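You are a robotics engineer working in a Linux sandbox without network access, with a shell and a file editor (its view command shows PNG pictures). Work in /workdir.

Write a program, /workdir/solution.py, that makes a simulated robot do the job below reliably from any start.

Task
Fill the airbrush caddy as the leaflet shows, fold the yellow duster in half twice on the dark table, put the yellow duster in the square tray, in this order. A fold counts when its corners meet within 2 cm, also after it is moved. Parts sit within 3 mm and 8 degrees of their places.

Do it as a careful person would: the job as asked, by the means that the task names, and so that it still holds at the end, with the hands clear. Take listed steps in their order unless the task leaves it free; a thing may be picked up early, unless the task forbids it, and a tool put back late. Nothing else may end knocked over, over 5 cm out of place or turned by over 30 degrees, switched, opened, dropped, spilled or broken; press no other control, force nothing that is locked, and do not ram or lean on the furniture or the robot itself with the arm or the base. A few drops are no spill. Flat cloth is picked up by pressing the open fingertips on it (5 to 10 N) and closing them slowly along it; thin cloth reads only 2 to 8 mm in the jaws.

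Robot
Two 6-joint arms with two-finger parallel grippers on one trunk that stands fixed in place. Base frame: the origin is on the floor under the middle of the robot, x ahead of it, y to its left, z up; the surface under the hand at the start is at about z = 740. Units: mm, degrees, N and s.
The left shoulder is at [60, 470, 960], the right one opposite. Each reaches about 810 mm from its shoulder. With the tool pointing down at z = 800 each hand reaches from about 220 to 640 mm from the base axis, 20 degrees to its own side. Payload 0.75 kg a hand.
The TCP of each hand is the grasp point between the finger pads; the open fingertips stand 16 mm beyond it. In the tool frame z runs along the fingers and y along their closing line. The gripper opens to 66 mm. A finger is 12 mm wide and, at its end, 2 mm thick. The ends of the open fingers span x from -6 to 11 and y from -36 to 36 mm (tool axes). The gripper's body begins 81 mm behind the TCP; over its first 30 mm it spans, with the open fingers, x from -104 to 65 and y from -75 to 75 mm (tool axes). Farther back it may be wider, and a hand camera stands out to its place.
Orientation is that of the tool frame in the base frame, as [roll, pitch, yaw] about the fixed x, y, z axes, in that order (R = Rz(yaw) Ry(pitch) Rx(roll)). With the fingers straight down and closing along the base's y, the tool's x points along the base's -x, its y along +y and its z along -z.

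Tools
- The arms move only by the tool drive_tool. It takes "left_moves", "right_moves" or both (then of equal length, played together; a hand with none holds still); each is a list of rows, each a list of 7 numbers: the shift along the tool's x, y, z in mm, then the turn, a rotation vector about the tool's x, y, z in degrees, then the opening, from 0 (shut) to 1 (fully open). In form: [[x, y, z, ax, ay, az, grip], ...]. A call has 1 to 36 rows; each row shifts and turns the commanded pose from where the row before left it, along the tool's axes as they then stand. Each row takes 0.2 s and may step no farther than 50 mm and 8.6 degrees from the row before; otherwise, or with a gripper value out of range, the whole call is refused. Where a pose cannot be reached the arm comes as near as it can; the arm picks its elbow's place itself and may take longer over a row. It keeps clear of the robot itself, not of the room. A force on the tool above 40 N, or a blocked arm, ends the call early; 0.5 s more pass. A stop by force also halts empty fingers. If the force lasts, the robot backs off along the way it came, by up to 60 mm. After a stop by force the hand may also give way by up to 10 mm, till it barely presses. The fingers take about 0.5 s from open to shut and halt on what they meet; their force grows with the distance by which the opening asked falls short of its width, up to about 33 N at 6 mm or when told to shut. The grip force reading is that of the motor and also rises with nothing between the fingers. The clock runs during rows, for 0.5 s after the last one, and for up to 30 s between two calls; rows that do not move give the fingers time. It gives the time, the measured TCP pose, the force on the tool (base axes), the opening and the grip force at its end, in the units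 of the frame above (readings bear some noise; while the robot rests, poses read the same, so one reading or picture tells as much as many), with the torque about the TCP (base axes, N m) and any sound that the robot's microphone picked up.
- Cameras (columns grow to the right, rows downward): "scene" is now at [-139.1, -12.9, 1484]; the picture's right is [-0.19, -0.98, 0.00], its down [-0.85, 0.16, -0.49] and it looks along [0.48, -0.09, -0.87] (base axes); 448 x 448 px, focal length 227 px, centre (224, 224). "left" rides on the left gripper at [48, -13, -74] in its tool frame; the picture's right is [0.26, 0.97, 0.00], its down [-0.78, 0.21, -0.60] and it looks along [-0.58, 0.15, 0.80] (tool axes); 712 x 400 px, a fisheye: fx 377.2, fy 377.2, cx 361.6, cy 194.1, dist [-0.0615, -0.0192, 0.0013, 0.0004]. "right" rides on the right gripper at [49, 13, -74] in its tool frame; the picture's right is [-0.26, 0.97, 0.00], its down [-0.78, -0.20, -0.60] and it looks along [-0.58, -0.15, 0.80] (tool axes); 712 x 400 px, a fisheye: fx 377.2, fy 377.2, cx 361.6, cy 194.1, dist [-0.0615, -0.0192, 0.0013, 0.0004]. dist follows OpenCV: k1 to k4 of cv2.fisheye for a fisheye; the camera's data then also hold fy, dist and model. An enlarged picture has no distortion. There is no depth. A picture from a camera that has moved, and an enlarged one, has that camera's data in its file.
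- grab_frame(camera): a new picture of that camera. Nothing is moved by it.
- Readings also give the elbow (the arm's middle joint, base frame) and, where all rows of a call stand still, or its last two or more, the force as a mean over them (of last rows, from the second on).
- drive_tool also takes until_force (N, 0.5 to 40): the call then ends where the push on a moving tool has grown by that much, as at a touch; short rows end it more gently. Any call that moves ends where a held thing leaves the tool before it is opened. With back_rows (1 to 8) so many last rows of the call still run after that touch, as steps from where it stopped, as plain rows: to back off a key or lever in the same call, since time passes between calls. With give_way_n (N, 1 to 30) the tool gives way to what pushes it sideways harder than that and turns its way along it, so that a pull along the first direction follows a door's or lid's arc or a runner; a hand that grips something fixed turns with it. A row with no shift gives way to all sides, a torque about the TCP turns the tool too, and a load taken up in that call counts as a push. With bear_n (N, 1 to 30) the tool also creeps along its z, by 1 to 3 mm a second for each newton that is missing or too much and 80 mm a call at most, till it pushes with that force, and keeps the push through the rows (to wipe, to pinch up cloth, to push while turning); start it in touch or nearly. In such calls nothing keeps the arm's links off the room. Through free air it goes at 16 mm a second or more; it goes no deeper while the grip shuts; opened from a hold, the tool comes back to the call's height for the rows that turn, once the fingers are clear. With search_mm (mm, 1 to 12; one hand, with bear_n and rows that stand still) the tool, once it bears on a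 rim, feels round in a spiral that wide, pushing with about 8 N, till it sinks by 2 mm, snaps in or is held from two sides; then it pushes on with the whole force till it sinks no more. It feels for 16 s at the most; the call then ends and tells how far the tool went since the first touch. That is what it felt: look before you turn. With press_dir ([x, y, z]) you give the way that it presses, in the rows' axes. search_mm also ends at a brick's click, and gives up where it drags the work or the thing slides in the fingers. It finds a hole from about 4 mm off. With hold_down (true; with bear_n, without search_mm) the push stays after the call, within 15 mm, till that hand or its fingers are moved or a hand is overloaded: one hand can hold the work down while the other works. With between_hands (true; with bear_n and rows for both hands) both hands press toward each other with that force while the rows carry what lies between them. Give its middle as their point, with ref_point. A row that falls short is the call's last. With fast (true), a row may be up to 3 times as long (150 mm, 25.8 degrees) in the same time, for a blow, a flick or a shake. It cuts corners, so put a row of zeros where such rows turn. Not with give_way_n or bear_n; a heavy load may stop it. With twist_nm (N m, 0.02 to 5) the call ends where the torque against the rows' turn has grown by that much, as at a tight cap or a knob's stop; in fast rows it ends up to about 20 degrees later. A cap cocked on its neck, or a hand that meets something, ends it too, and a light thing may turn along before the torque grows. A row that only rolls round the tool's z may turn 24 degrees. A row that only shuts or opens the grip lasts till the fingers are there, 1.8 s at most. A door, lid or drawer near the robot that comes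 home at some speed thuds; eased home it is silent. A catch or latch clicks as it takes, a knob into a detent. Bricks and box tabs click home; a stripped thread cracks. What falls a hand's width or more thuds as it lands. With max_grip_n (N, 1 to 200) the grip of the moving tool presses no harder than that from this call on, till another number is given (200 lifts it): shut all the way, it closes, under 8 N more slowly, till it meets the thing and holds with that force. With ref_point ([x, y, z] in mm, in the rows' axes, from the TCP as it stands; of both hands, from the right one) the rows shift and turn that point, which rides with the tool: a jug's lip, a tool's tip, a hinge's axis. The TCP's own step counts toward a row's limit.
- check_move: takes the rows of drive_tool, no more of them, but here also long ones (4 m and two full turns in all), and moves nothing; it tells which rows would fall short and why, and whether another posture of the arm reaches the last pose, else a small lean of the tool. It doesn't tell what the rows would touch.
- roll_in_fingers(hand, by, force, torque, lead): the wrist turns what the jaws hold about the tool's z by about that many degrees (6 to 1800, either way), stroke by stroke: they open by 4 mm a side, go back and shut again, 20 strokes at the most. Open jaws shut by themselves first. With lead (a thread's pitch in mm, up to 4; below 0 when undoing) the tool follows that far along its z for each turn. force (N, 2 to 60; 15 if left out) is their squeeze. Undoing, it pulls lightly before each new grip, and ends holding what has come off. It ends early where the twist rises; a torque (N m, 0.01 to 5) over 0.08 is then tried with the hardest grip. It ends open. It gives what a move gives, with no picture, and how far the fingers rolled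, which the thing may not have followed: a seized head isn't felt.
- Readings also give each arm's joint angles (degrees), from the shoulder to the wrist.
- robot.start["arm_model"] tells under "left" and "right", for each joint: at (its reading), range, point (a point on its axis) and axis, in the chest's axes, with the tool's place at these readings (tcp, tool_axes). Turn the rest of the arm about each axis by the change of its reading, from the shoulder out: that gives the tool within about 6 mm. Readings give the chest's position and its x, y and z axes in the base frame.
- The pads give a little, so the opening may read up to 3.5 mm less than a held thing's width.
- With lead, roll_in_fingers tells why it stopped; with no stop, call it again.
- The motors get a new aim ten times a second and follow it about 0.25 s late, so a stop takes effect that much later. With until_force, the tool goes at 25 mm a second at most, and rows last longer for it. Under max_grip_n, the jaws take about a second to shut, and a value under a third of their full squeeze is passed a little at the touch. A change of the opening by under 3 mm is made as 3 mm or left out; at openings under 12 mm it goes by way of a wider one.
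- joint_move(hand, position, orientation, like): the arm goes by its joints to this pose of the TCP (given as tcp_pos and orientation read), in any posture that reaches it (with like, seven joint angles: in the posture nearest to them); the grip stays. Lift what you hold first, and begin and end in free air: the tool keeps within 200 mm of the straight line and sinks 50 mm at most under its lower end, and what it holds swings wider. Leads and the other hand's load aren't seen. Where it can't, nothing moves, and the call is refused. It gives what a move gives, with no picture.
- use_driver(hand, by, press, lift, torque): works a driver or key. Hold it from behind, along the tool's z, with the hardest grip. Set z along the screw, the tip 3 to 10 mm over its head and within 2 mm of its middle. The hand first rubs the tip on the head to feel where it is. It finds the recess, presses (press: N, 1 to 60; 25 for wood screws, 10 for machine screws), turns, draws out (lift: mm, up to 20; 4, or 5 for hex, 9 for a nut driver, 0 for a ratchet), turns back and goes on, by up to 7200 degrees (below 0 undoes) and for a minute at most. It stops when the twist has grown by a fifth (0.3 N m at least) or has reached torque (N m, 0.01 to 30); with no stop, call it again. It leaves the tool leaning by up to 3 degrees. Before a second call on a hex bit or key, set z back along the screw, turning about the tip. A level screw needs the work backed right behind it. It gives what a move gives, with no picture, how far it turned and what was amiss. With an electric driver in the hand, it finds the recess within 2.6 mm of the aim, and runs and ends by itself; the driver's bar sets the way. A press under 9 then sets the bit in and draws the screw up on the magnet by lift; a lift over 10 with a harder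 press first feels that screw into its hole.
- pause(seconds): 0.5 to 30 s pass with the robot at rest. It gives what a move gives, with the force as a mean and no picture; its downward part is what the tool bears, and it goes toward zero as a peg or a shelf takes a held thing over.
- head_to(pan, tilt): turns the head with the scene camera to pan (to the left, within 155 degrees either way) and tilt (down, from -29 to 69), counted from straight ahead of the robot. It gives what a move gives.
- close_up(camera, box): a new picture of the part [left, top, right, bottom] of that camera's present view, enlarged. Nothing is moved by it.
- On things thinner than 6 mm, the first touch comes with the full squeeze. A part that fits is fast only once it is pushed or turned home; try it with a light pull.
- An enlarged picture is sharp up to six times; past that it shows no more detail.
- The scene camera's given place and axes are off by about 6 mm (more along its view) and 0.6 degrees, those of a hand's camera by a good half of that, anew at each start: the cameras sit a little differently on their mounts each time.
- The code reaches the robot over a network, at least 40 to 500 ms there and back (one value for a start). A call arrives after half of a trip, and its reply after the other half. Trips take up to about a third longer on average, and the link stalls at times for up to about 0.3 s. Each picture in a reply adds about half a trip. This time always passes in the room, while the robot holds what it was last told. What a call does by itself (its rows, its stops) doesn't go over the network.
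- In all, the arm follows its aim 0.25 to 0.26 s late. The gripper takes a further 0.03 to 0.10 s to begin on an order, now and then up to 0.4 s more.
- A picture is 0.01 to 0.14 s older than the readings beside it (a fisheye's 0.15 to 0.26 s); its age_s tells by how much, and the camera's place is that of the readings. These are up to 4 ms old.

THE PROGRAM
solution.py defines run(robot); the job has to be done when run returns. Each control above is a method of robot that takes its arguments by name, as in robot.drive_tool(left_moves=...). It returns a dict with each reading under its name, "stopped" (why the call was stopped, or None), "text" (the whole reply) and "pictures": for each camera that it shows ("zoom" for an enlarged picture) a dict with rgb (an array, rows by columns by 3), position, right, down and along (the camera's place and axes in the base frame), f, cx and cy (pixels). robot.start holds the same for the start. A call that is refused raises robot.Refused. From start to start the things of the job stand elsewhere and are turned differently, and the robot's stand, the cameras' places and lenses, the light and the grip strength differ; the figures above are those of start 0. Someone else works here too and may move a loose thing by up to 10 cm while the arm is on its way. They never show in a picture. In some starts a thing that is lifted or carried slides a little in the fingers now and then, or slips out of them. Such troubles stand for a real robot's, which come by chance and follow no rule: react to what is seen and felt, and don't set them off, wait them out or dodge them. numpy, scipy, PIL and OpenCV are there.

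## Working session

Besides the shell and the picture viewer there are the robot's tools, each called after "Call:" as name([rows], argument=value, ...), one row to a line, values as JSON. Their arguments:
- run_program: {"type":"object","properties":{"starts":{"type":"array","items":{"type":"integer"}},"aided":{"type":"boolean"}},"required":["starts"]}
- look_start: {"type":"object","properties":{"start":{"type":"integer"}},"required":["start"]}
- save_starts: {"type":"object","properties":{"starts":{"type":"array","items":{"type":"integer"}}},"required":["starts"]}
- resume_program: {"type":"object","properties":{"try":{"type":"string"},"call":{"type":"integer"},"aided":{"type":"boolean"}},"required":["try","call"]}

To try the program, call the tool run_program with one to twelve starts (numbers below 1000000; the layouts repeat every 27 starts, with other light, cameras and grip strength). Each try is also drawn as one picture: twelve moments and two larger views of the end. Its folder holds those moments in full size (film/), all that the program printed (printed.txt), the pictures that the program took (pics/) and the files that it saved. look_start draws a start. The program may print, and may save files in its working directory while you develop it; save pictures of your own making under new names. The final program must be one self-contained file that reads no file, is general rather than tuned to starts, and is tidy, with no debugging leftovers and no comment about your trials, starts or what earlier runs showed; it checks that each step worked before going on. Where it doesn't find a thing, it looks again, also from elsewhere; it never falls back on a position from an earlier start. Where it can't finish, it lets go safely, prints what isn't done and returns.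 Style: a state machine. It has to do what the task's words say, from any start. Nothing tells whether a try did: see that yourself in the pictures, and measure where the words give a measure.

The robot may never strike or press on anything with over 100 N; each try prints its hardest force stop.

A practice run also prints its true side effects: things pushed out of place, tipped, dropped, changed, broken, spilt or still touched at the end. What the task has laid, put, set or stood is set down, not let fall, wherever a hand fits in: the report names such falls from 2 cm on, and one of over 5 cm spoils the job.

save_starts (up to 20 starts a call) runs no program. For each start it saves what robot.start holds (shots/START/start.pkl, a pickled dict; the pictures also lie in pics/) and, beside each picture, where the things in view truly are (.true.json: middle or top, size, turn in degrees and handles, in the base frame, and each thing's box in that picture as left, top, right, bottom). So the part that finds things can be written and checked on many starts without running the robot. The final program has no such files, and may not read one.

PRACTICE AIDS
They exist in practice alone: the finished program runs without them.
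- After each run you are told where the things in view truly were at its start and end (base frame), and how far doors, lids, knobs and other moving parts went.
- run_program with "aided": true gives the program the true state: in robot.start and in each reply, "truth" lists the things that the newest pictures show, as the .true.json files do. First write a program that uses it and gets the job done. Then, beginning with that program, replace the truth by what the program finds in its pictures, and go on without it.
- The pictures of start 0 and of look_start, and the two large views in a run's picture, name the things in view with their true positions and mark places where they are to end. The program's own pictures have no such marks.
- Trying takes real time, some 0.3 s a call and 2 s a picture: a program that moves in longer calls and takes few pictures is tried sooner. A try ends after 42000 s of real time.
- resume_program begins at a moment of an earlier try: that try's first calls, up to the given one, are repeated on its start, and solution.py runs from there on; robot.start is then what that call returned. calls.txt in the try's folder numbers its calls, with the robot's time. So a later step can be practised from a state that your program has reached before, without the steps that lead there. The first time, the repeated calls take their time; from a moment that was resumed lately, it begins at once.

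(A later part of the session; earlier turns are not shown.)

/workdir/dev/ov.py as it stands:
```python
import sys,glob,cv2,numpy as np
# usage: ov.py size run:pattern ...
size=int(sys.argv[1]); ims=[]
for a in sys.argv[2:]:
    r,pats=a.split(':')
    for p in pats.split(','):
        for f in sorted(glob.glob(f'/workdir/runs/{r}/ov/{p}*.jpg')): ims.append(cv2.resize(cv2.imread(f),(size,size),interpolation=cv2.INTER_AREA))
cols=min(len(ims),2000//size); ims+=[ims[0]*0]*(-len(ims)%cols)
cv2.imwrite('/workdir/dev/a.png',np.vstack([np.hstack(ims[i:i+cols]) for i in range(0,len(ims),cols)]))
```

Call:
resume_program(try="021_start957", call=156, aided=true)

```text
start 957: the program ran to its end; ended at 308 s after 16 calls; force stops 0; side effects: duster is still touched; picture: runs/022_start957/film.png
truly, at the start (base frame, mm): airbrush middle [317.0, 280.0, 756.0], turned -90.0 degrees; red paint bottle middle [391.0, 379.0, 781.0], turned 141.0 degrees; yellow paint bottle middle [347.0, 387.0, 781.0], turned -83.0 degrees; blue paint bottle middle [443.0, 371.0, 781.0], turned -36.0 degrees; green paint bottle middle [380.0, 314.0, 781.0], turned -179.0 degrees; cleaner bottle middle [317.0, 162.0, 784.0], turned -107.0 degrees; large colour cup middle [392.0, 258.0, 765.0], turned 36.0 degrees; small colour cup middle [474.0, 15.0, 754.0], turned -45.0 degrees; moisture trap middle [485.0, 67.0, 763.0], turned 167.0 degrees; brass hose coupler middle [261.0, 223.0, 755.0], turned -148.0 degrees; nozzle pot middle [349.0, 429.0, 764.0], turned -155.0 degrees; needle oil bottle middle [526.0, 453.0, 761.0], turned -162.0 degrees; yellow duster middle [422.0, -23.0, 741.0], its own corners [[555.0, -160.0, 741.0], [559.0, 101.0, 741.0], [296.0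, 108.0, 741.0], [292.0, -153.0, 741.0]], 100% lying open; dark table top [499.0, 0.0, 740.0], turned -90.0 degrees; square tray top [421.0, -295.0, 744.0], turned 90.0 degrees; airbrush project board middle [461.0, 290.0, 745.0], turned -90.0 degrees
truly, at the end (base frame, mm): airbrush middle [317.0, 280.0, 756.0], turned -90.0 degrees; red paint bottle middle [391.0, 379.0, 781.0], turned 141.0 degrees; yellow paint bottle middle [347.0, 387.0, 781.0], turned -83.0 degrees; blue paint bottle middle [443.0, 371.0, 781.0], turned -36.0 degrees; green paint bottle middle [380.0, 314.0, 781.0], turned -179.0 degrees; cleaner bottle middle [317.0, 162.0, 784.0], turned -107.0 degrees; large colour cup middle [392.0, 258.0, 765.0], turned 36.0 degrees; small colour cup middle [556.0, 345.0, 772.0], turned -35.0 degrees; moisture trap middle [554.0, 306.0, 781.0], turned -173.0 degrees; brass hose coupler middle [261.0, 223.0, 755.0], turned -148.0 degrees; nozzle pot middle [349.0, 429.0, 764.0], turned -155.0 degrees; needle oil bottle middle [526.0, 453.0, 761.0], turned -162.0 degrees; yellow duster middle [411.0, -100.0, 746.0], its own corners [[538.0, -32.0, 741.0], [310.0, -41.0, 743.0], [305.0, -42.0, 752.0], [536.0, -39.0, 753.0]], 46% lying open; dark table top [499.0, 0.0, 740.0], turned -90.0 degrees; square tray top [421.0, -295.0, 744.0], turned 90.0 degrees; square tray middle [421.0, -295.0, 751.0], turned -90.0 degrees
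```

```bash
cd /workdir; cat runs/022_start957/notes.txt | cut -c1-220; cd dev; python ov.py 450 022_start957:'*_c_2_*'
```

```text
[0 0s] WALL start 00:24:20
[0 174s] P {'gap': -4, 'tilt': 1, 'opening': 36, 'inset': 20}
[6 295s] edge left [6.6  1.53 0.  ]
[7 295s] edge right [ 2.11 -0.97  0.  ]
[8 298s] through [ 40.   1. -20.   1.] [-1.04  0.75 -1.46 36.  ] [ 5.1   3.93  2.13 36.  ]
[11 300s] TRUTH 2 before [[549, -41, 741], [290, -39, 741], [292, -43, 753], [547, -48, 753]] 0.51 755.0 pairs 14.04 12.81 all 259.01
[12 302s] press [ 0.31  0.57 -1.58  0.7  -0.4  11.7 ] [ 1.69  1.52 -0.36  4.1   2.7  12.3 ]
[13 305s] closed [-8.24 -3.02 -1.28 -0.6  -3.7   6.7   5.2  13.8 ] [-2.59  3.23 -0.15  3.4   4.7   3.9   2.3   9.3 ]
[14 307s] through [ 40.   1. -20.   1.] [-0.7   2.4  -6.85  5.1 ] [-1.58 -2.   -1.52  2.3 ]
[16 307s] TRUTH 2 held [[538, -32, 741], [310, -41, 743], [305, -42, 752], [536, -39, 753]] 0.46 774.0 pairs 14.04 10.34 all 233.47
[16 307s] WALL end 00:29:12
```

View /workdir/dev/a.png

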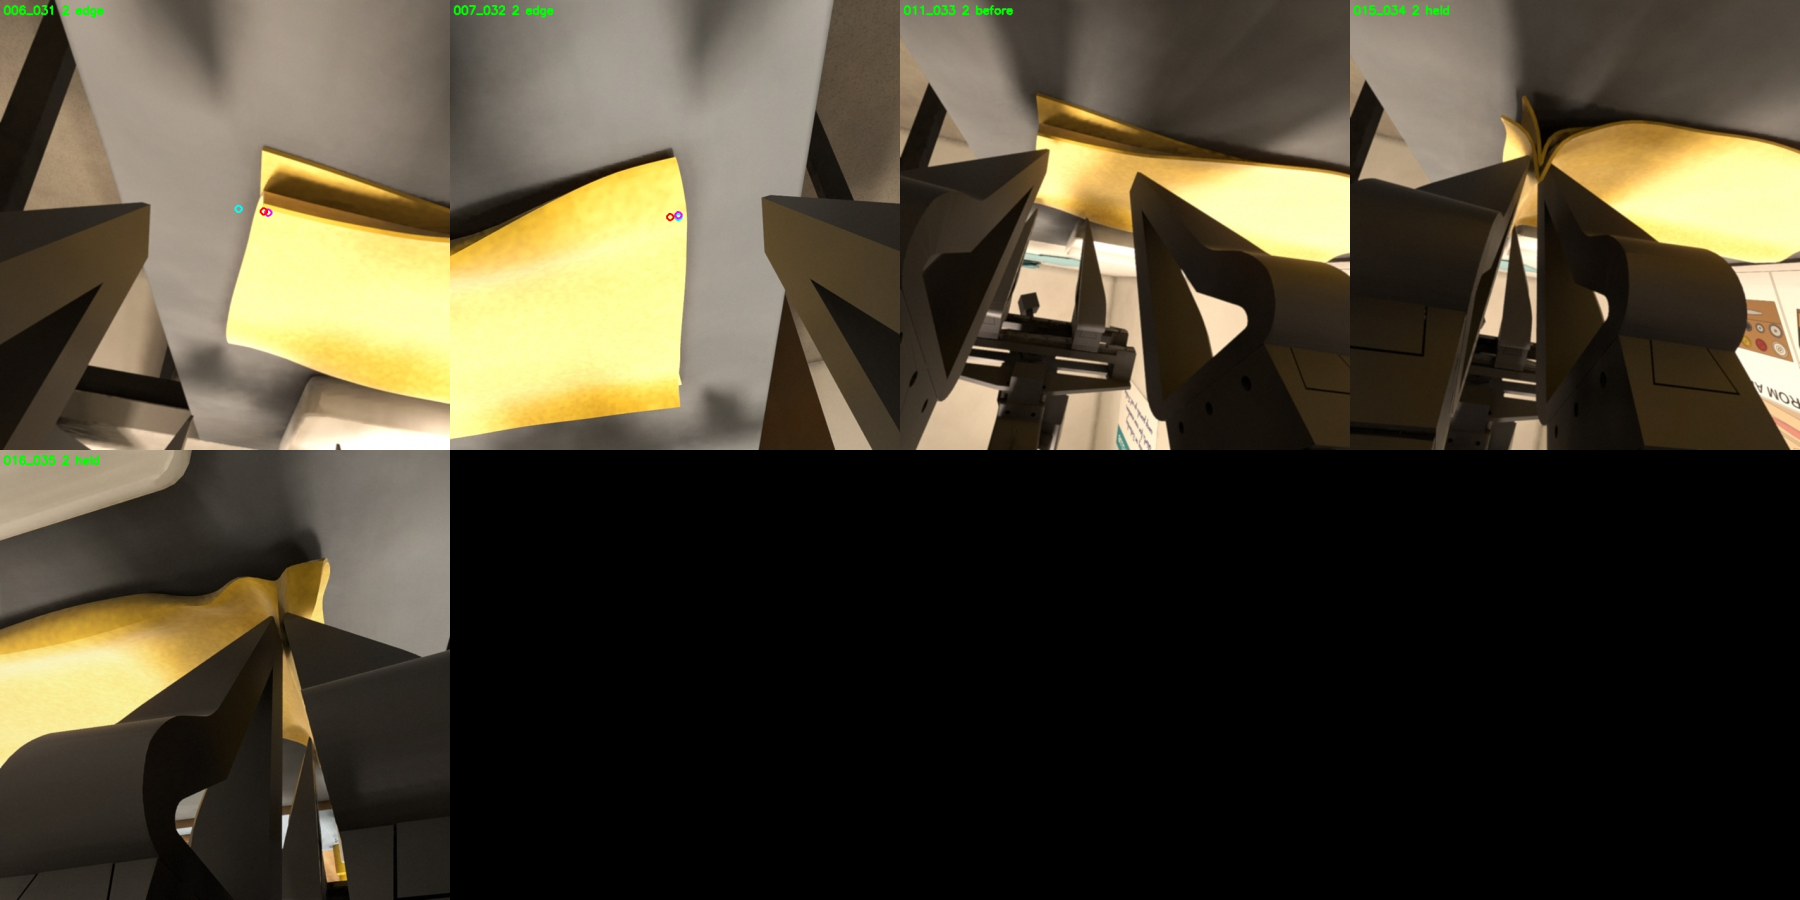

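```bash
cd /workdir; sed -n 175,290p src/50_plan.py; grep -n -E "TROUBLE|merit|found small|RESULT" runs/010_start22/notes.txt | cut -c1-200 | head -40
```

```text
        return [(pose(position=spot), [(pose(position=spot), 0)])]

    def next_move(self, part, failures):
        world = self.world
        if part.name not in self.holds:
            self.holds[part.name] = Holds(part.shape)
        holds = self.holds[part.name]
        every = np.ones(len(holds.T), bool)
        hold_cost = holds.cost + self.random.uniform(0, 1.5 * failures, len(holds.T))
        goal = shifted(world.place(part.name), Z * OVER_GROOVE * (part.shape is AIRBRUSH))
        picks = {arm: best_tools(world, arm, part, holds, every, True) for arm in self.arms}
        places = {arm: best_tools(world, arm, part.at(goal), holds, every, True) for arm in self.arms}

        def cheapest(arm, target, placing, extra, final):
            total = picks[arm][0] + placing[0] + hold_cost + extra + (arm is not self.arms[0])
            k = total.argmin()
            return Move(total[k], arm, part, holds.width[k], picks[arm][1][k], target, placing[1][k], final)

        best = min((cheapest(arm, goal, places[arm], 0, True) for arm in self.arms), key=lambda move: move.cost)
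        floor = self.DETOUR + min(cost.min() for cost, _ in picks.values()) + min(cost.min() for cost, _ in places.values())
        for spot, spot_cost in world.free_spots(part.name):
            for rest, releases in self.resting_poses(part, spot):
                if floor + spot_cost + 1.5 > best.cost:
                    continue
                onward = min((best_tools(world, arm, part.at(rest), holds, np.isfinite(places[arm][0]), True)[0]
                              + places[arm][0] + holds.cost).min() for arm in self.arms)
                for arm, (release, extra) in itertools.product(self.arms, releases):
                    extra += self.DETOUR + spot_cost + onward
                    placing = best_tools(world, arm, part.at(release), holds, picks[arm][0] + extra < best.cost, False)
                    best = min(best, cheapest(arm, release, placing, extra, False), key=lambda move: move.cost)
        if not np.isfinite(best.cost):
            raise Trouble(f'no way to take the {part.name}')
        return best

    def aside(self, arm):
        """A move that puts down, at a free spot, what the arm already holds."""
        held, moves = arm.held, []
        hold = Holds(held.shape, (inverse(held.T), arm.opening + 1))
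        for spot, spot_cost in self.world.free_spots(held.name):
            for _, releases in self.resting_poses(held, spot):
                for release, extra in releases:
                    (cost,), (tool,) = best_tools(self.world, arm, held.at(release), hold, np.ones(1, bool), False)
                    moves.append(Move(cost + spot_cost + extra, arm, held, hold.width[0], None, release, tool, False))
        best = min(moves, key=lambda move: move.cost, default=None)
        if best is None or not np.isfinite(best.cost):
            raise Trouble(f'no place to put the {held.name} down')
        return best


def raised(T, height):
    return shifted(T, Z * np.maximum(height - T[..., 2, 3], 0)[..., None])


def travel_route(world, arm, goal, opening, margin=12):
    """Up, across and down to a pose, as low as there is room for the hand and its load."""
    cloud = hand_cloud(arm, max(arm.opening, opening))
    if arm.held:
        cloud = np.vstack([cloud, carry(arm.held.T, arm.held.shape.surface(9)[0])])
    start, calibration = arm.T, arm.calibration
    heights = np.arange(min(start[2, 3], goal[2, 3]), 1150, 15)
    for height, pull in sorted(itertools.product(heights, (0, 60, 130)), key=lambda way: way[0] + 0.7 * way[1]):
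        a, b = raised(start, height), raised(goal, height)
        qa, qb = calibration.joints(a), calibration.joints(b)
        if min(arm.margin(qa).min(), arm.margin(qb).min()) < -1.4:
            continue
        count = max(row_count(a, b, 0.9), int(abs(qb - qa).max() / 5.5) + 2, pull // 10)

        def across(share):
            poses = raised(calibration.tool(qa + (qb - qa) * share[:, None]), height)
            homeward = unit((arm.chain.shoulder - poses[:, :3, 3]) * (1, 1, 0))
            return shifted(poses, homeward * pull * np.sin(np.pi * share)[:, None])

        fine = across(np.linspace(0, 1, 3 * count))
        if arm.margin(calibration.joints(fine)).min() > -1.4 and world.clearance(fine, cloud).min() > margin:
            up = straight(start, a, 0.45) if a[2, 3] > start[2, 3] + 0.5 else fine[:0]
            down = straight(b, goal) if b[2, 3] > goal[2, 3] + 0.5 else fine[:0]
            return arm.route(np.concatenate([up, across(eased(count)), down])), len(up)
    raise Trouble('no free way for the hand')


def travel(world, arm, goal, opening=None, margin=12):
    """Go to a pose over everything; the fingers take their new opening on the way across."""
    now = arm.grip * arm.WIDEST
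    opening = now if opening is None else opening
    route, rising = travel_route(world, arm, goal, opening, margin)
    if not arm.aim_known:
        if rising:
            arm.follow(route[:rising], free=False)
        arm.jump(route[rising - 1] if rising else arm.q)
        route, rising = route[rising:], 0
    arm.follow(route, np.where(np.arange(len(route)) < rising, now, opening))


def clear_above(world, arm, T, cloud, skip=None, least=25):
    """The lowest pose straight above T where a cloud has room."""
    poses = shifted(np.tile(T, (14, 1, 1)), np.outer(least + 8 * np.arange(14), Z))
    return poses[np.argmax(np.r_[world.clearance(poses, cloud, skip)[:-1] > 14, True])]


def viewpoint(world, arm, target, distance, heading, lean=0, room=50):
    """A tool pose from which the hand camera sees a target, as near to the wished one as the arm allows."""
    options = np.array(list(itertools.product(range(-180, 180, 15), range(-50, 51, 10), (1, 1.25, 1.6, 2.1))))
    poses = np.tile(np.eye(4), (len(options), 1, 1))
    poses[:, :3, :3] = hinge(Z, options[:, 0]) @ hinge(-Y, options[:, 1]) @ pointing(0)
    sight = unit((-0.36, 0.12 * arm.side, 0.93)) * distance * options[:, 2:] + arm.calibration.mount[:3, 3]
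    poses[:, :3, 3] = target - (poses[:, :3, :3] @ sight[..., None])[..., 0]
    cost = (posture_cost(arm, poses) + (wrap(options[:, 0] - heading) / 30) ** 2 + ((options[:, 1] - lean) / 20) ** 2
            + 6 * (options[:, 2] - 1))
    cost[poses[:, 2, 3] < TABLE_Z + 95 + room] = np.inf
    order = np.argsort(cost)[:min(300, np.isfinite(cost).sum())]
    if len(order):
        order = order[world.clearance(poses[order], hand_cloud(arm, arm.WIDEST)) > min(room, 35)]
    if not len(order):
        raise Trouble('no pose to look from')
    return poses[order[0]]
5:[9 5s]   found small colour cup [427.28 209.44 763.54] [ 0.01 -0.    1.  ] 1.03 [0.55 0.71 0.02] rival 0.94
21:[21 67s]   merit 1.12 [0.77 0.61 0.1 ] [ 5.16 -0.04 -0.01]
23:[23 68s]   merit 1.21 [0.79 0.67 0.07] [ 4.96 -0.04 -0.01]
34:[35 86s]   merit 1.14 [0.8  0.77 0.26] [ 5.21 -0.04 -0.01]
35:[35 86s] RESULT airbrush 1.6 1.0
50:[53 142s]   merit 1.14 [0.88 0.38 0.  ] [ 5.18 -0.04 -0.  ]
52:[56 144s]   merit 1.17 [0.88 0.42 0.  ] [ 5.18 -0.04 -0.  ]
61:[69 169s]   merit 1.43 [0.91 0.85 0.01] [ 5.23 -0.04 -0.  ]
62:[69 169s] RESULT moisture trap 235.5 0.2
66:[72 181s]   merit 1.36 [0.84 0.87 0.01] [ 5.06 -0.04 -0.01]
68:[74 183s]   merit 1.33 [0.81 0.88 0.01] [ 5.01 -0.04 -0.01]
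81:[87 202s]   merit 1.22 [0.82 0.85 0.18] [ 5.11 -0.04 -0.01]
82:[87 202s] RESULT moisture trap 0.9 0.1
86:[89 205s]   merit 1.31 [0.8  0.8  0.02] [ 5.16 -0.04 -0.01]
88:[92 208s]   merit 1.27 [0.76 0.8  0.02] [ 4.96 -0.04 -0.01]
101:[107 229s]   merit None None [ 4.96 -0.04 -0.01]
102:[107 229s] TROUBLE fill the small colour cup is not where it was expected
108:[116 236s]   found small colour cup [576.28  -8.38 748.68] [-0.03  1.   -0.03] 0.73 [0.5  0.92 0.31] rival 0.94
```

```bash
cd /workdir; cat src/30_vision.py
```

```text
# ------------------------------------------------------------------ vision

def camera_pose(picture):
    axes = np.array([picture['right'], picture['down'], picture['along']]).T
    return pose(Rotation.from_matrix(axes).as_matrix(), picture['position'])


def tones(rgb):
    """Lightness and two colour differences, all on a log scale."""
    r, g, b = cv2.split(np.log(rgb.astype(np.float32) + 20))
    return cv2.merge([(r + g + b) / 3, r - g, g - b])


# Tones of the materials against those of the board: their means and their spreads.
TONES = {
    'board': ((-0.03, 0, 0), (0.13, 0.025, 0.03)),
    'table': ((-0.4, 0.07, 0.06), (0.12, 0.022, 0.025)),
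    'duster': ((-0.12, 0.24, 0.9), (0.08, 0.03, 0.06)),
    'wood': ((-0.22, 0.3, 0.43), (0.13, 0.03, 0.045)),
    'red': ((-0.7, 0.88, 0.22), (0.3, 0.17, 0.17)),
    'orange': ((-0.6, 0.6, 0.78), (0.25, 0.08, 0.3)),
    'yellow': ((-0.42, 0.25, 1.12), (0.24, 0.06, 0.3)),
    'brass': ((-0.72, 0.25, 0.72), (0.26, 0.08, 0.2)),
    'green': ((-0.7, -0.42, 0.52), (0.28, 0.14, 0.17)),
    'blue': ((-0.6, -0.18, -0.37), (0.28, 0.13, 0.13)),
    'purple': ((-0.55, 0.39, -0.42), (0.26, 0.08, 0.16)),
    'teal': ((-0.22, -0.03, 0.12), (0.2, 0.07, 0.12)),
    'white': ((0.05, 0.1, 0.12), (0.24, 0.04, 0.07)),
    'steel': ((-0.12, 0.12, 0.14), (0.18, 0.035, 0.05)),
    'black': ((-1.0, 0.12, 0.16), (0.22, 0.08, 0.17)),
    'bore': ((-1.5, 0.45, 0.6), (0.35, 0.15, 0.3)),
}
BACKDROPS = ('board', 'table', 'duster', 'wood')


def density(image, material):
    mean, deviation = np.float32(TONES[material])
    return (1 + (((image - mean) / deviation) ** 2).sum(-1) / 10) ** -6.5 / deviation.prod()


class Colours(dict):
    """For each material, how likely each pixel of a picture shows it."""

    def __init__(self, image):
        super().__init__()
        self.image, self.backdrop = image, sum(density(image, name) for name in BACKDROPS) + 8

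    @property
    def yellowness(self):
        """1 on yellow cloth in any light, 0 on wood and on grey."""
        return np.clip((self.image[..., 2] - 0.35) / 0.4, 0, 1) * (abs(self.image[..., 1] - 0.22) < 0.17)

    def __missing__(self, material):
        if material in ('chrome', 'mirror'):
            self[material] = 30 / (self.backdrop + 22)
        elif material.endswith(' label'):
            self[material] = np.maximum(self[material.split()[0]], self['white'])
        else:
            own = density(self.image, material)
            self[material] = own / (self.backdrop + own * (material not in BACKDROPS))
        return self[material]


def sample(image, uv):
    grid = (uv.reshape(-1, uv.shape[-2] if uv.ndim > 1 else 1, 2) - 0.5).astype(np.float32)
    values = cv2.remap(image, grid, None, cv2.INTER_LINEAR, borderMode=cv2.BORDER_REPLICATE)
    return values.reshape(uv.shape[:-1] + image.shape[2:])


class View:
    """An undistorted picture with the pose of its camera."""
    DIRECTIONS = 8
    EDGE_WEIGHTS = np.float32([1, 1.3, 1.3])

    def __init__(self, rgb, f, centre, T, hand=None):
        self.rgb, self.f, self.centre, self.T, self.hand = rgb, f, np.array(centre, float), T, hand
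        self.size = np.array(rgb.shape[1::-1])
        self.sharp = tones(cv2.GaussianBlur(rgb.astype(np.float32), (0, 0), 0.8)) * self.EDGE_WEIGHTS
        self.balance = np.zeros(3, np.float32)

    @property
    def eye(self):
        return self.T[:3, 3]

    def project(self, points):
        local = carry(inverse(self.T), points)
        return local[..., :2] / np.maximum(local[..., 2:], 1) * self.f + self.centre

    def ray(self, uv):
        flat = (np.asarray(uv) - self.centre) / self.f
        return np.concatenate([flat, np.ones(flat.shape[:-1] + (1,))], -1) @ self.T[:3, :3].T

    def on_plane(self, uv, height):
        ray = self.ray(uv)
        return self.eye + ray * (height - self.eye[2]) / np.minimum(ray[..., 2:], -1e-6)

    def scale(self, point):
        """Pixels per mm at a point."""
        return self.f / max((point - self.eye) @ self.T[:3, 2], 20)

    def covers(self, uv, margin=3):
        return ((uv > margin) & (uv < self.size - margin)).all(-1)

    def from_above(self, low, high, height, step):
        """The picture laid flat: rows run along x, columns along y."""
        x, y = np.meshgrid(np.arange(low[0], high[0], step), np.arange(low[1], high[1], step), indexing='ij')
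        uv = self.project(np.dstack([x, y, np.full(x.shape, height)]))
        return sample(self.rgb, uv), self.covers(uv)

    def visible(self, points, things):
        """Which points are in the picture and not behind one of the things."""
        clear = self.covers(self.project(points))
        ray, far = unit(self.eye - points), norm(self.eye - points)
        for thing in list(things) + ([self.hand] if self.hand else []):
            slack = 0.5 if thing is self.hand else -0.12
            nearest = ((thing.middle - points) * ray).sum(1)
            miss = norm(points + ray * nearest[:, None] - thing.middle)
            half = np.sqrt(np.maximum(thing.shape.reach ** 2 - miss ** 2, 0))
            first, last = np.maximum(nearest - half, 0.7), np.minimum(nearest + half, far - 8)
            check = np.flatnonzero(clear & (last > first) & (half > 0))
            if len(check):
                steps = first[check, None] + (last - first)[check, None] * np.linspace(0, 1, 40) ** 1.5
                way = points[check, None] + steps[..., None] * ray[check, None]
                clear[check] = thing.distance(way).min(1) > slack
        return clear

    def outline(self, thing, others=(), step=None):
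        """Visible edge points of a thing and their tangents, in its own frame."""
        step = step or max(1.5, 4 / self.scale(thing.middle))
        points, tangents = thing.shape.edges(carry(inverse(thing.T), self.eye), step)
        seen = self.visible(carry(thing.T, points), [thing, *others])
        return points[seen], tangents[seen]

    def coloured(self, thing, others=(), step=3.5):
        """Where a thing's visible surface falls in the picture, and its materials there."""
        points, materials = thing.shape.surface(step, carry(inverse(thing.T), self.eye))
        # An upright mirror shows what it stands on, which tells nothing.
        telling = (materials != 'mirror') | (thing.T[2, 2] < 0.5)
        points, materials = carry(thing.T, points[telling]), materials[telling]
        seen = self.visible(points, [thing, *others])
        return self.project(points[seen]), materials[seen]

    def colour_match(self, thing, others=()):
        """The share of a thing's surface that has the right colour, and how far its surroundings have that too."""
        uv, materials = self.coloured(thing, others, 2)
        edge, normals = self.trace(thing.T, *self.outline(thing, others))
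        if not len(uv) or not len(edge):
            return 0.0, 1.0
        halo = np.concatenate([edge + normals * side * 3 * self.scale(thing.middle) for side in (1, -1)])
        body = self.project(carry(thing.T, thing.shape.surface(2)[0]))
        halo = halo[cKDTree(body).query(halo)[0] > 2.2 * self.scale(thing.middle)]
        inside, around = (Colours(sample(self.sharp, points) / self.EDGE_WEIGHTS - self.balance)
                          for points in (uv, np.vstack([halo, uv[:1]])))
        shares = {material: materials == material for material in set(materials)}
        return (sum(inside[material][own].sum() for material, own in shares.items()) / len(uv),
                sum(around[material].mean() * own.mean() for material, own in shares.items()))

    def edge_match(self, thing, others=()):
        """How well the picture's edges lie on a thing's outline and run along it."""
        uv, normals = self.trace(thing.T, *self.outline(thing, others))
        if not len(uv):
            return 0.0
        step = max(1, self.scale(thing.middle) / 3)
        across, along = (norm(sample(self.sharp, uv + way) - sample(self.sharp, uv - way)) / 2
                         for way in (normals * step, normals[:, ::-1] * (step, -step)))
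        slope = np.maximum(across - 1.3 * along - 0.003, 0)
        return float(np.mean(slope / (slope + 0.012)))

    def trace(self, T, points, tangents):
        """Where edge points fall in the picture, and their normals there."""
        uv = self.project(carry(T, points))
        along = unit(self.project(carry(T, points + 0.05 * tangents)) - uv)
        return uv, along[:, ::-1] * (1, -1)

    def nearest_edges(self, uv, normals, reach):
        """Offset and strength of the best edge across each point."""
        offsets = np.arange(-reach - 1, reach + 1.1, 0.5)
        across = uv[:, None] + offsets[None, :, None] * normals[:, None]
        sideways = normals[:, None, ::-1] * (1.5, -1.5)
        profile = sum(sample(self.sharp, across + k * sideways) for k in (-1, 0, 1)) / 3
        slope, offsets = norm(profile[:, 2:] - profile[:, :-2]), offsets[1:-1]
        middle = slope[:, 1:-1]
        peak = (middle >= slope[:, :-2]) & (middle >= slope[:, 2:])
        merit = peak * np.sqrt(middle) * np.exp(-0.5 * (offsets[1:-1] / reach) ** 2)
        best, rows = merit.argmax(1) + 1, np.arange(len(uv))
        before, at, after = (slope[rows, best + k] for k in (-1, 0, 1))
        between = np.clip((before - after) / np.minimum(before - 2 * at + after, -1e-9), -1, 1)
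        return offsets[best] + 0.25 * between, at * (merit.max(1) > 0)


class Patch:
    """A window of a view at about one pixel per mm, for sliding templates over it."""

    def __init__(self, view, uv, half, scale):
        self.view, self.shrink = view, max(1.0, scale / 1.5)
        cells = int(half / self.shrink) + 2
        self.corner = np.asarray(uv, float) - cells * self.shrink
        grid = np.dstack(np.meshgrid(*[np.arange(2 * cells + 1)] * 2)) * self.shrink + self.corner
        rgb = view.rgb if self.shrink < 1.3 else cv2.GaussianBlur(view.rgb, (0, 0), 0.4 * self.shrink)
        rgb = cv2.morphologyEx(sample(rgb, grid), cv2.MORPH_OPEN, np.ones((3, 3), np.uint8), anchor=(1, 1))
        smooth = tones(cv2.GaussianBlur(rgb.astype(np.float32), (0, 0), 0.7))
        self.colours, self.width = Colours(smooth - view.balance), len(grid)
        gx, gy = (cv2.Sobel(smooth * View.EDGE_WEIGHTS, cv2.CV_32F, *order) / 8 for order in ((1, 0), (0, 1)))
        turns = np.arange(View.DIRECTIONS) * np.pi / View.DIRECTIONS
        slopes = np.array([norm(gx * np.float32(np.cos(a)) + gy * np.float32(np.sin(a))) for a in turns])
        slopes = np.maximum(slopes - 1.3 * np.roll(slopes, View.DIRECTIONS // 2, 0) - 0.003, 0)
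        self.edges = slopes / (slopes + 0.012) * view.covers(grid, 0)

    def slide(self, maps, uv, reach):
        """Mean of each map at its point, for every shift within reach."""
        cells = int(reach / self.shrink)
        total = np.zeros((2 * cells + 1,) * 2, np.float32)
        last = self.width - 2 * cells - 1
        for image, (u, v) in zip(maps, np.rint((uv - self.corner) / self.shrink).astype(int) - cells):
            if 0 <= u <= last and 0 <= v <= last:
                total += image[v:v + 2 * cells + 1, u:u + 2 * cells + 1]
        return total / max(len(uv), 1)

    def edge_score(self, uv, normals, reach):
        bins = np.rint(np.arctan2(normals[:, 1], normals[:, 0]) / np.pi * View.DIRECTIONS).astype(int)
        return self.slide([self.edges[b % View.DIRECTIONS] for b in bins], uv, reach)

    def colour_score(self, uv, materials, reach):
        return self.slide([self.colours[m] for m in materials], uv, reach)

    def shifts(self, score):
        """The shift in the picture that each cell of a score stands for."""
        return (np.dstack(np.indices(score.shape)[::-1]) - len(score) // 2) * self.shrink


def peaks(score, apart, count):
    """Rows and columns of the highest local maxima."""
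    cells = np.argwhere(score >= cv2.dilate(score, np.ones((2 * apart + 1,) * 2, np.uint8)))
    return [tuple(cell) for cell in cells[np.argsort(-score[tuple(cells.T)])[:count]]]


def picture_jacobian(view, T, points):
    """How the pixels of a thing's points move with a twist of its pose: N x 2 x 6."""
    world = carry(T, points)
    local = carry(inverse(view.T), world)
    axes = view.T[:3, :3].T
    rows = (axes[None, :2] - local[:, :2, None] / local[:, 2:, None] * axes[2]) * (view.f / local[:, 2, None, None])
    return np.concatenate([rows, np.cross((world - T[:3, 3])[:, None], rows) * RAD], -1)


def follow_shift(view, T, points, shift, doubt):
    """The likeliest pose that moves these points by a shift in the picture."""
    goal = view.project(carry(T, points)).mean(0) + shift
    for _ in range(2):
        J = picture_jacobian(view, T, points).mean(0)
        miss = goal - view.project(carry(T, points)).mean(0)
        T = twisted(T, doubt @ J.T @ np.linalg.solve(J @ doubt @ J.T + 0.01 * np.eye(2), miss))
    return T


class Fit:
    """A fitted pose, what the pictures told about it, and the share of its edges that were found."""

    def __init__(self, T, information, found, count):
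        self.T, self.information, self.found, self.count = T, information, found, count


def fit(thing, views, doubt, others=(), start=None, reaches=(5, 3.5, 2.5, 2, 1.5)):
    """Move a thing onto the edges in the views. Its own pose, with covariance `doubt`, is the prior."""
    T = thing.T if start is None else start
    prior = np.linalg.inv(doubt + 1e-6 * np.eye(6))
    outlines = []
    for step, reach in enumerate(reaches):
        if step in (0, len(reaches) - 2):
            outlines = [(view, *view.outline(thing.at(T), others)) for view in views]
            outlines = [entry for entry in outlines if len(entry[1])]
        if not outlines:
            return Fit(T, np.zeros((6, 6)), 0.0, 0)
        rows = []
        for view, points, tangents in outlines:
            uv, normals = view.trace(T, points, tangents)
            rows.append(((normals[:, :, None] * picture_jacobian(view, T, points)).sum(1),
                         *view.nearest_edges(uv, normals, reach)))
        J, offsets, strength = joined(rows)
        trust = strength ** 2 / (strength ** 2 + 0.03 ** 2)
        astray, change = twist_between(T, thing.T), np.zeros(6)
        for _ in range(4):
            weights = trust / (1 + ((offsets - J @ change) / (0.3 * reach)) ** 2) / (0.5 * reach) ** 2
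            information, pull = J.T @ (J * weights[:, None]), J.T @ (weights * offsets)
            change = np.linalg.solve(information + prior, pull + prior @ astray)
        T = twisted(T, change)
    found = np.mean((abs(offsets - J @ change) < 1) * np.clip(strength / 0.03, 0, 1))
    return Fit(T, information, float(found), len(offsets))


def surprise(A, B, doubt):
    """Squared distance of two poses in standard deviations."""
    twist = twist_between(A, B)
    return twist @ np.linalg.solve(doubt + 1e-6 * np.eye(6), twist)


def align(thing, view, doubt, reach, others, trials):
    """Slide a thing's outline over the picture by up to `reach` mm from each trial pose, and fit the best matches."""
    scale, worth = view.scale(thing.middle), 0.012
    points, tangents = view.outline(thing, others)
    traces = [view.trace(T, points, tangents) for T in trials]
    every = np.concatenate([uv for uv, _ in traces])
    low, high = every.min(0), every.max(0)
    patch = Patch(view, (low + high) / 2, (high - low).max() / 2 + reach * scale + 4, scale)
    J = picture_jacobian(view, thing.T, points).mean(0)
    firmness, matches = np.linalg.inv(J @ doubt @ J.T + np.eye(2)), []
    for T, (uv, normals) in zip(trials, traces):
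        score = cv2.GaussianBlur(patch.edge_score(uv, normals, reach * scale), (0, 0), 0.7)
        shifts = patch.shifts(score)
        score -= worth / 3 * ((shifts @ firmness) * shifts).sum(-1)
        matches += [(score[cell], T, shifts[cell]) for cell in peaks(score, 2, 2)]
    starts = [thing.T] + [follow_shift(view, T, points, shift, doubt)
                          for _, T, shift in sorted(matches, key=lambda match: -match[0])[:3]]
    reaches = [pixels for pixels in (20, 14, 10) if pixels < 1.6 * scale] + [7, 5, 3.5, 2.5, 2, 1.5]
    fits = [fit(thing, [view], doubt, others, start, reaches) for start in starts]
    return max(fits, key=lambda found: found.found - worth / 2 * surprise(thing.T, found.T, doubt))


def search(thing, view, doubt, others=()):
    """Align a thing, trying as many distances and rolls as its covariance calls for."""
    sight = unit(thing.middle - view.eye)
    points = carry(thing.T, view.outline(thing, others)[0])
    if len(points) < 12:
        return Fit(thing.T, np.zeros((6, 6)), 0.0, 0)
    centre = points.mean(0)
    size = norm(np.cross(points - centre, sight)).mean()
    M = lever(centre - thing.T[:3, 3])
    local = M @ doubt @ M.T
    steps = []
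    for direction, grain in ((np.r_[sight, 0, 0, 0], norm(centre - view.eye) / size), (np.r_[0, 0, 0, sight], 1 / size / RAD)):
        grain *= max(0.8, 2.5 / view.scale(centre))
        count = min(int(2.5 * np.sqrt(direction @ local @ direction) / grain + 0.5), 7)
        steps.append([direction * grain * k for k in range(-count, count + 1)])
    pivot = pose(position=centre)
    trials = [twisted(pivot, a + b) @ inverse(pivot) @ thing.T for a in steps[0] for b in steps[1]]
    across = np.eye(3) - np.outer(sight, sight)
    reach = 2 + 3 * np.sqrt(np.linalg.eigvalsh(across @ local[:3, :3] @ across)[-1])
    return align(thing, view, doubt, reach, others, trials)
```

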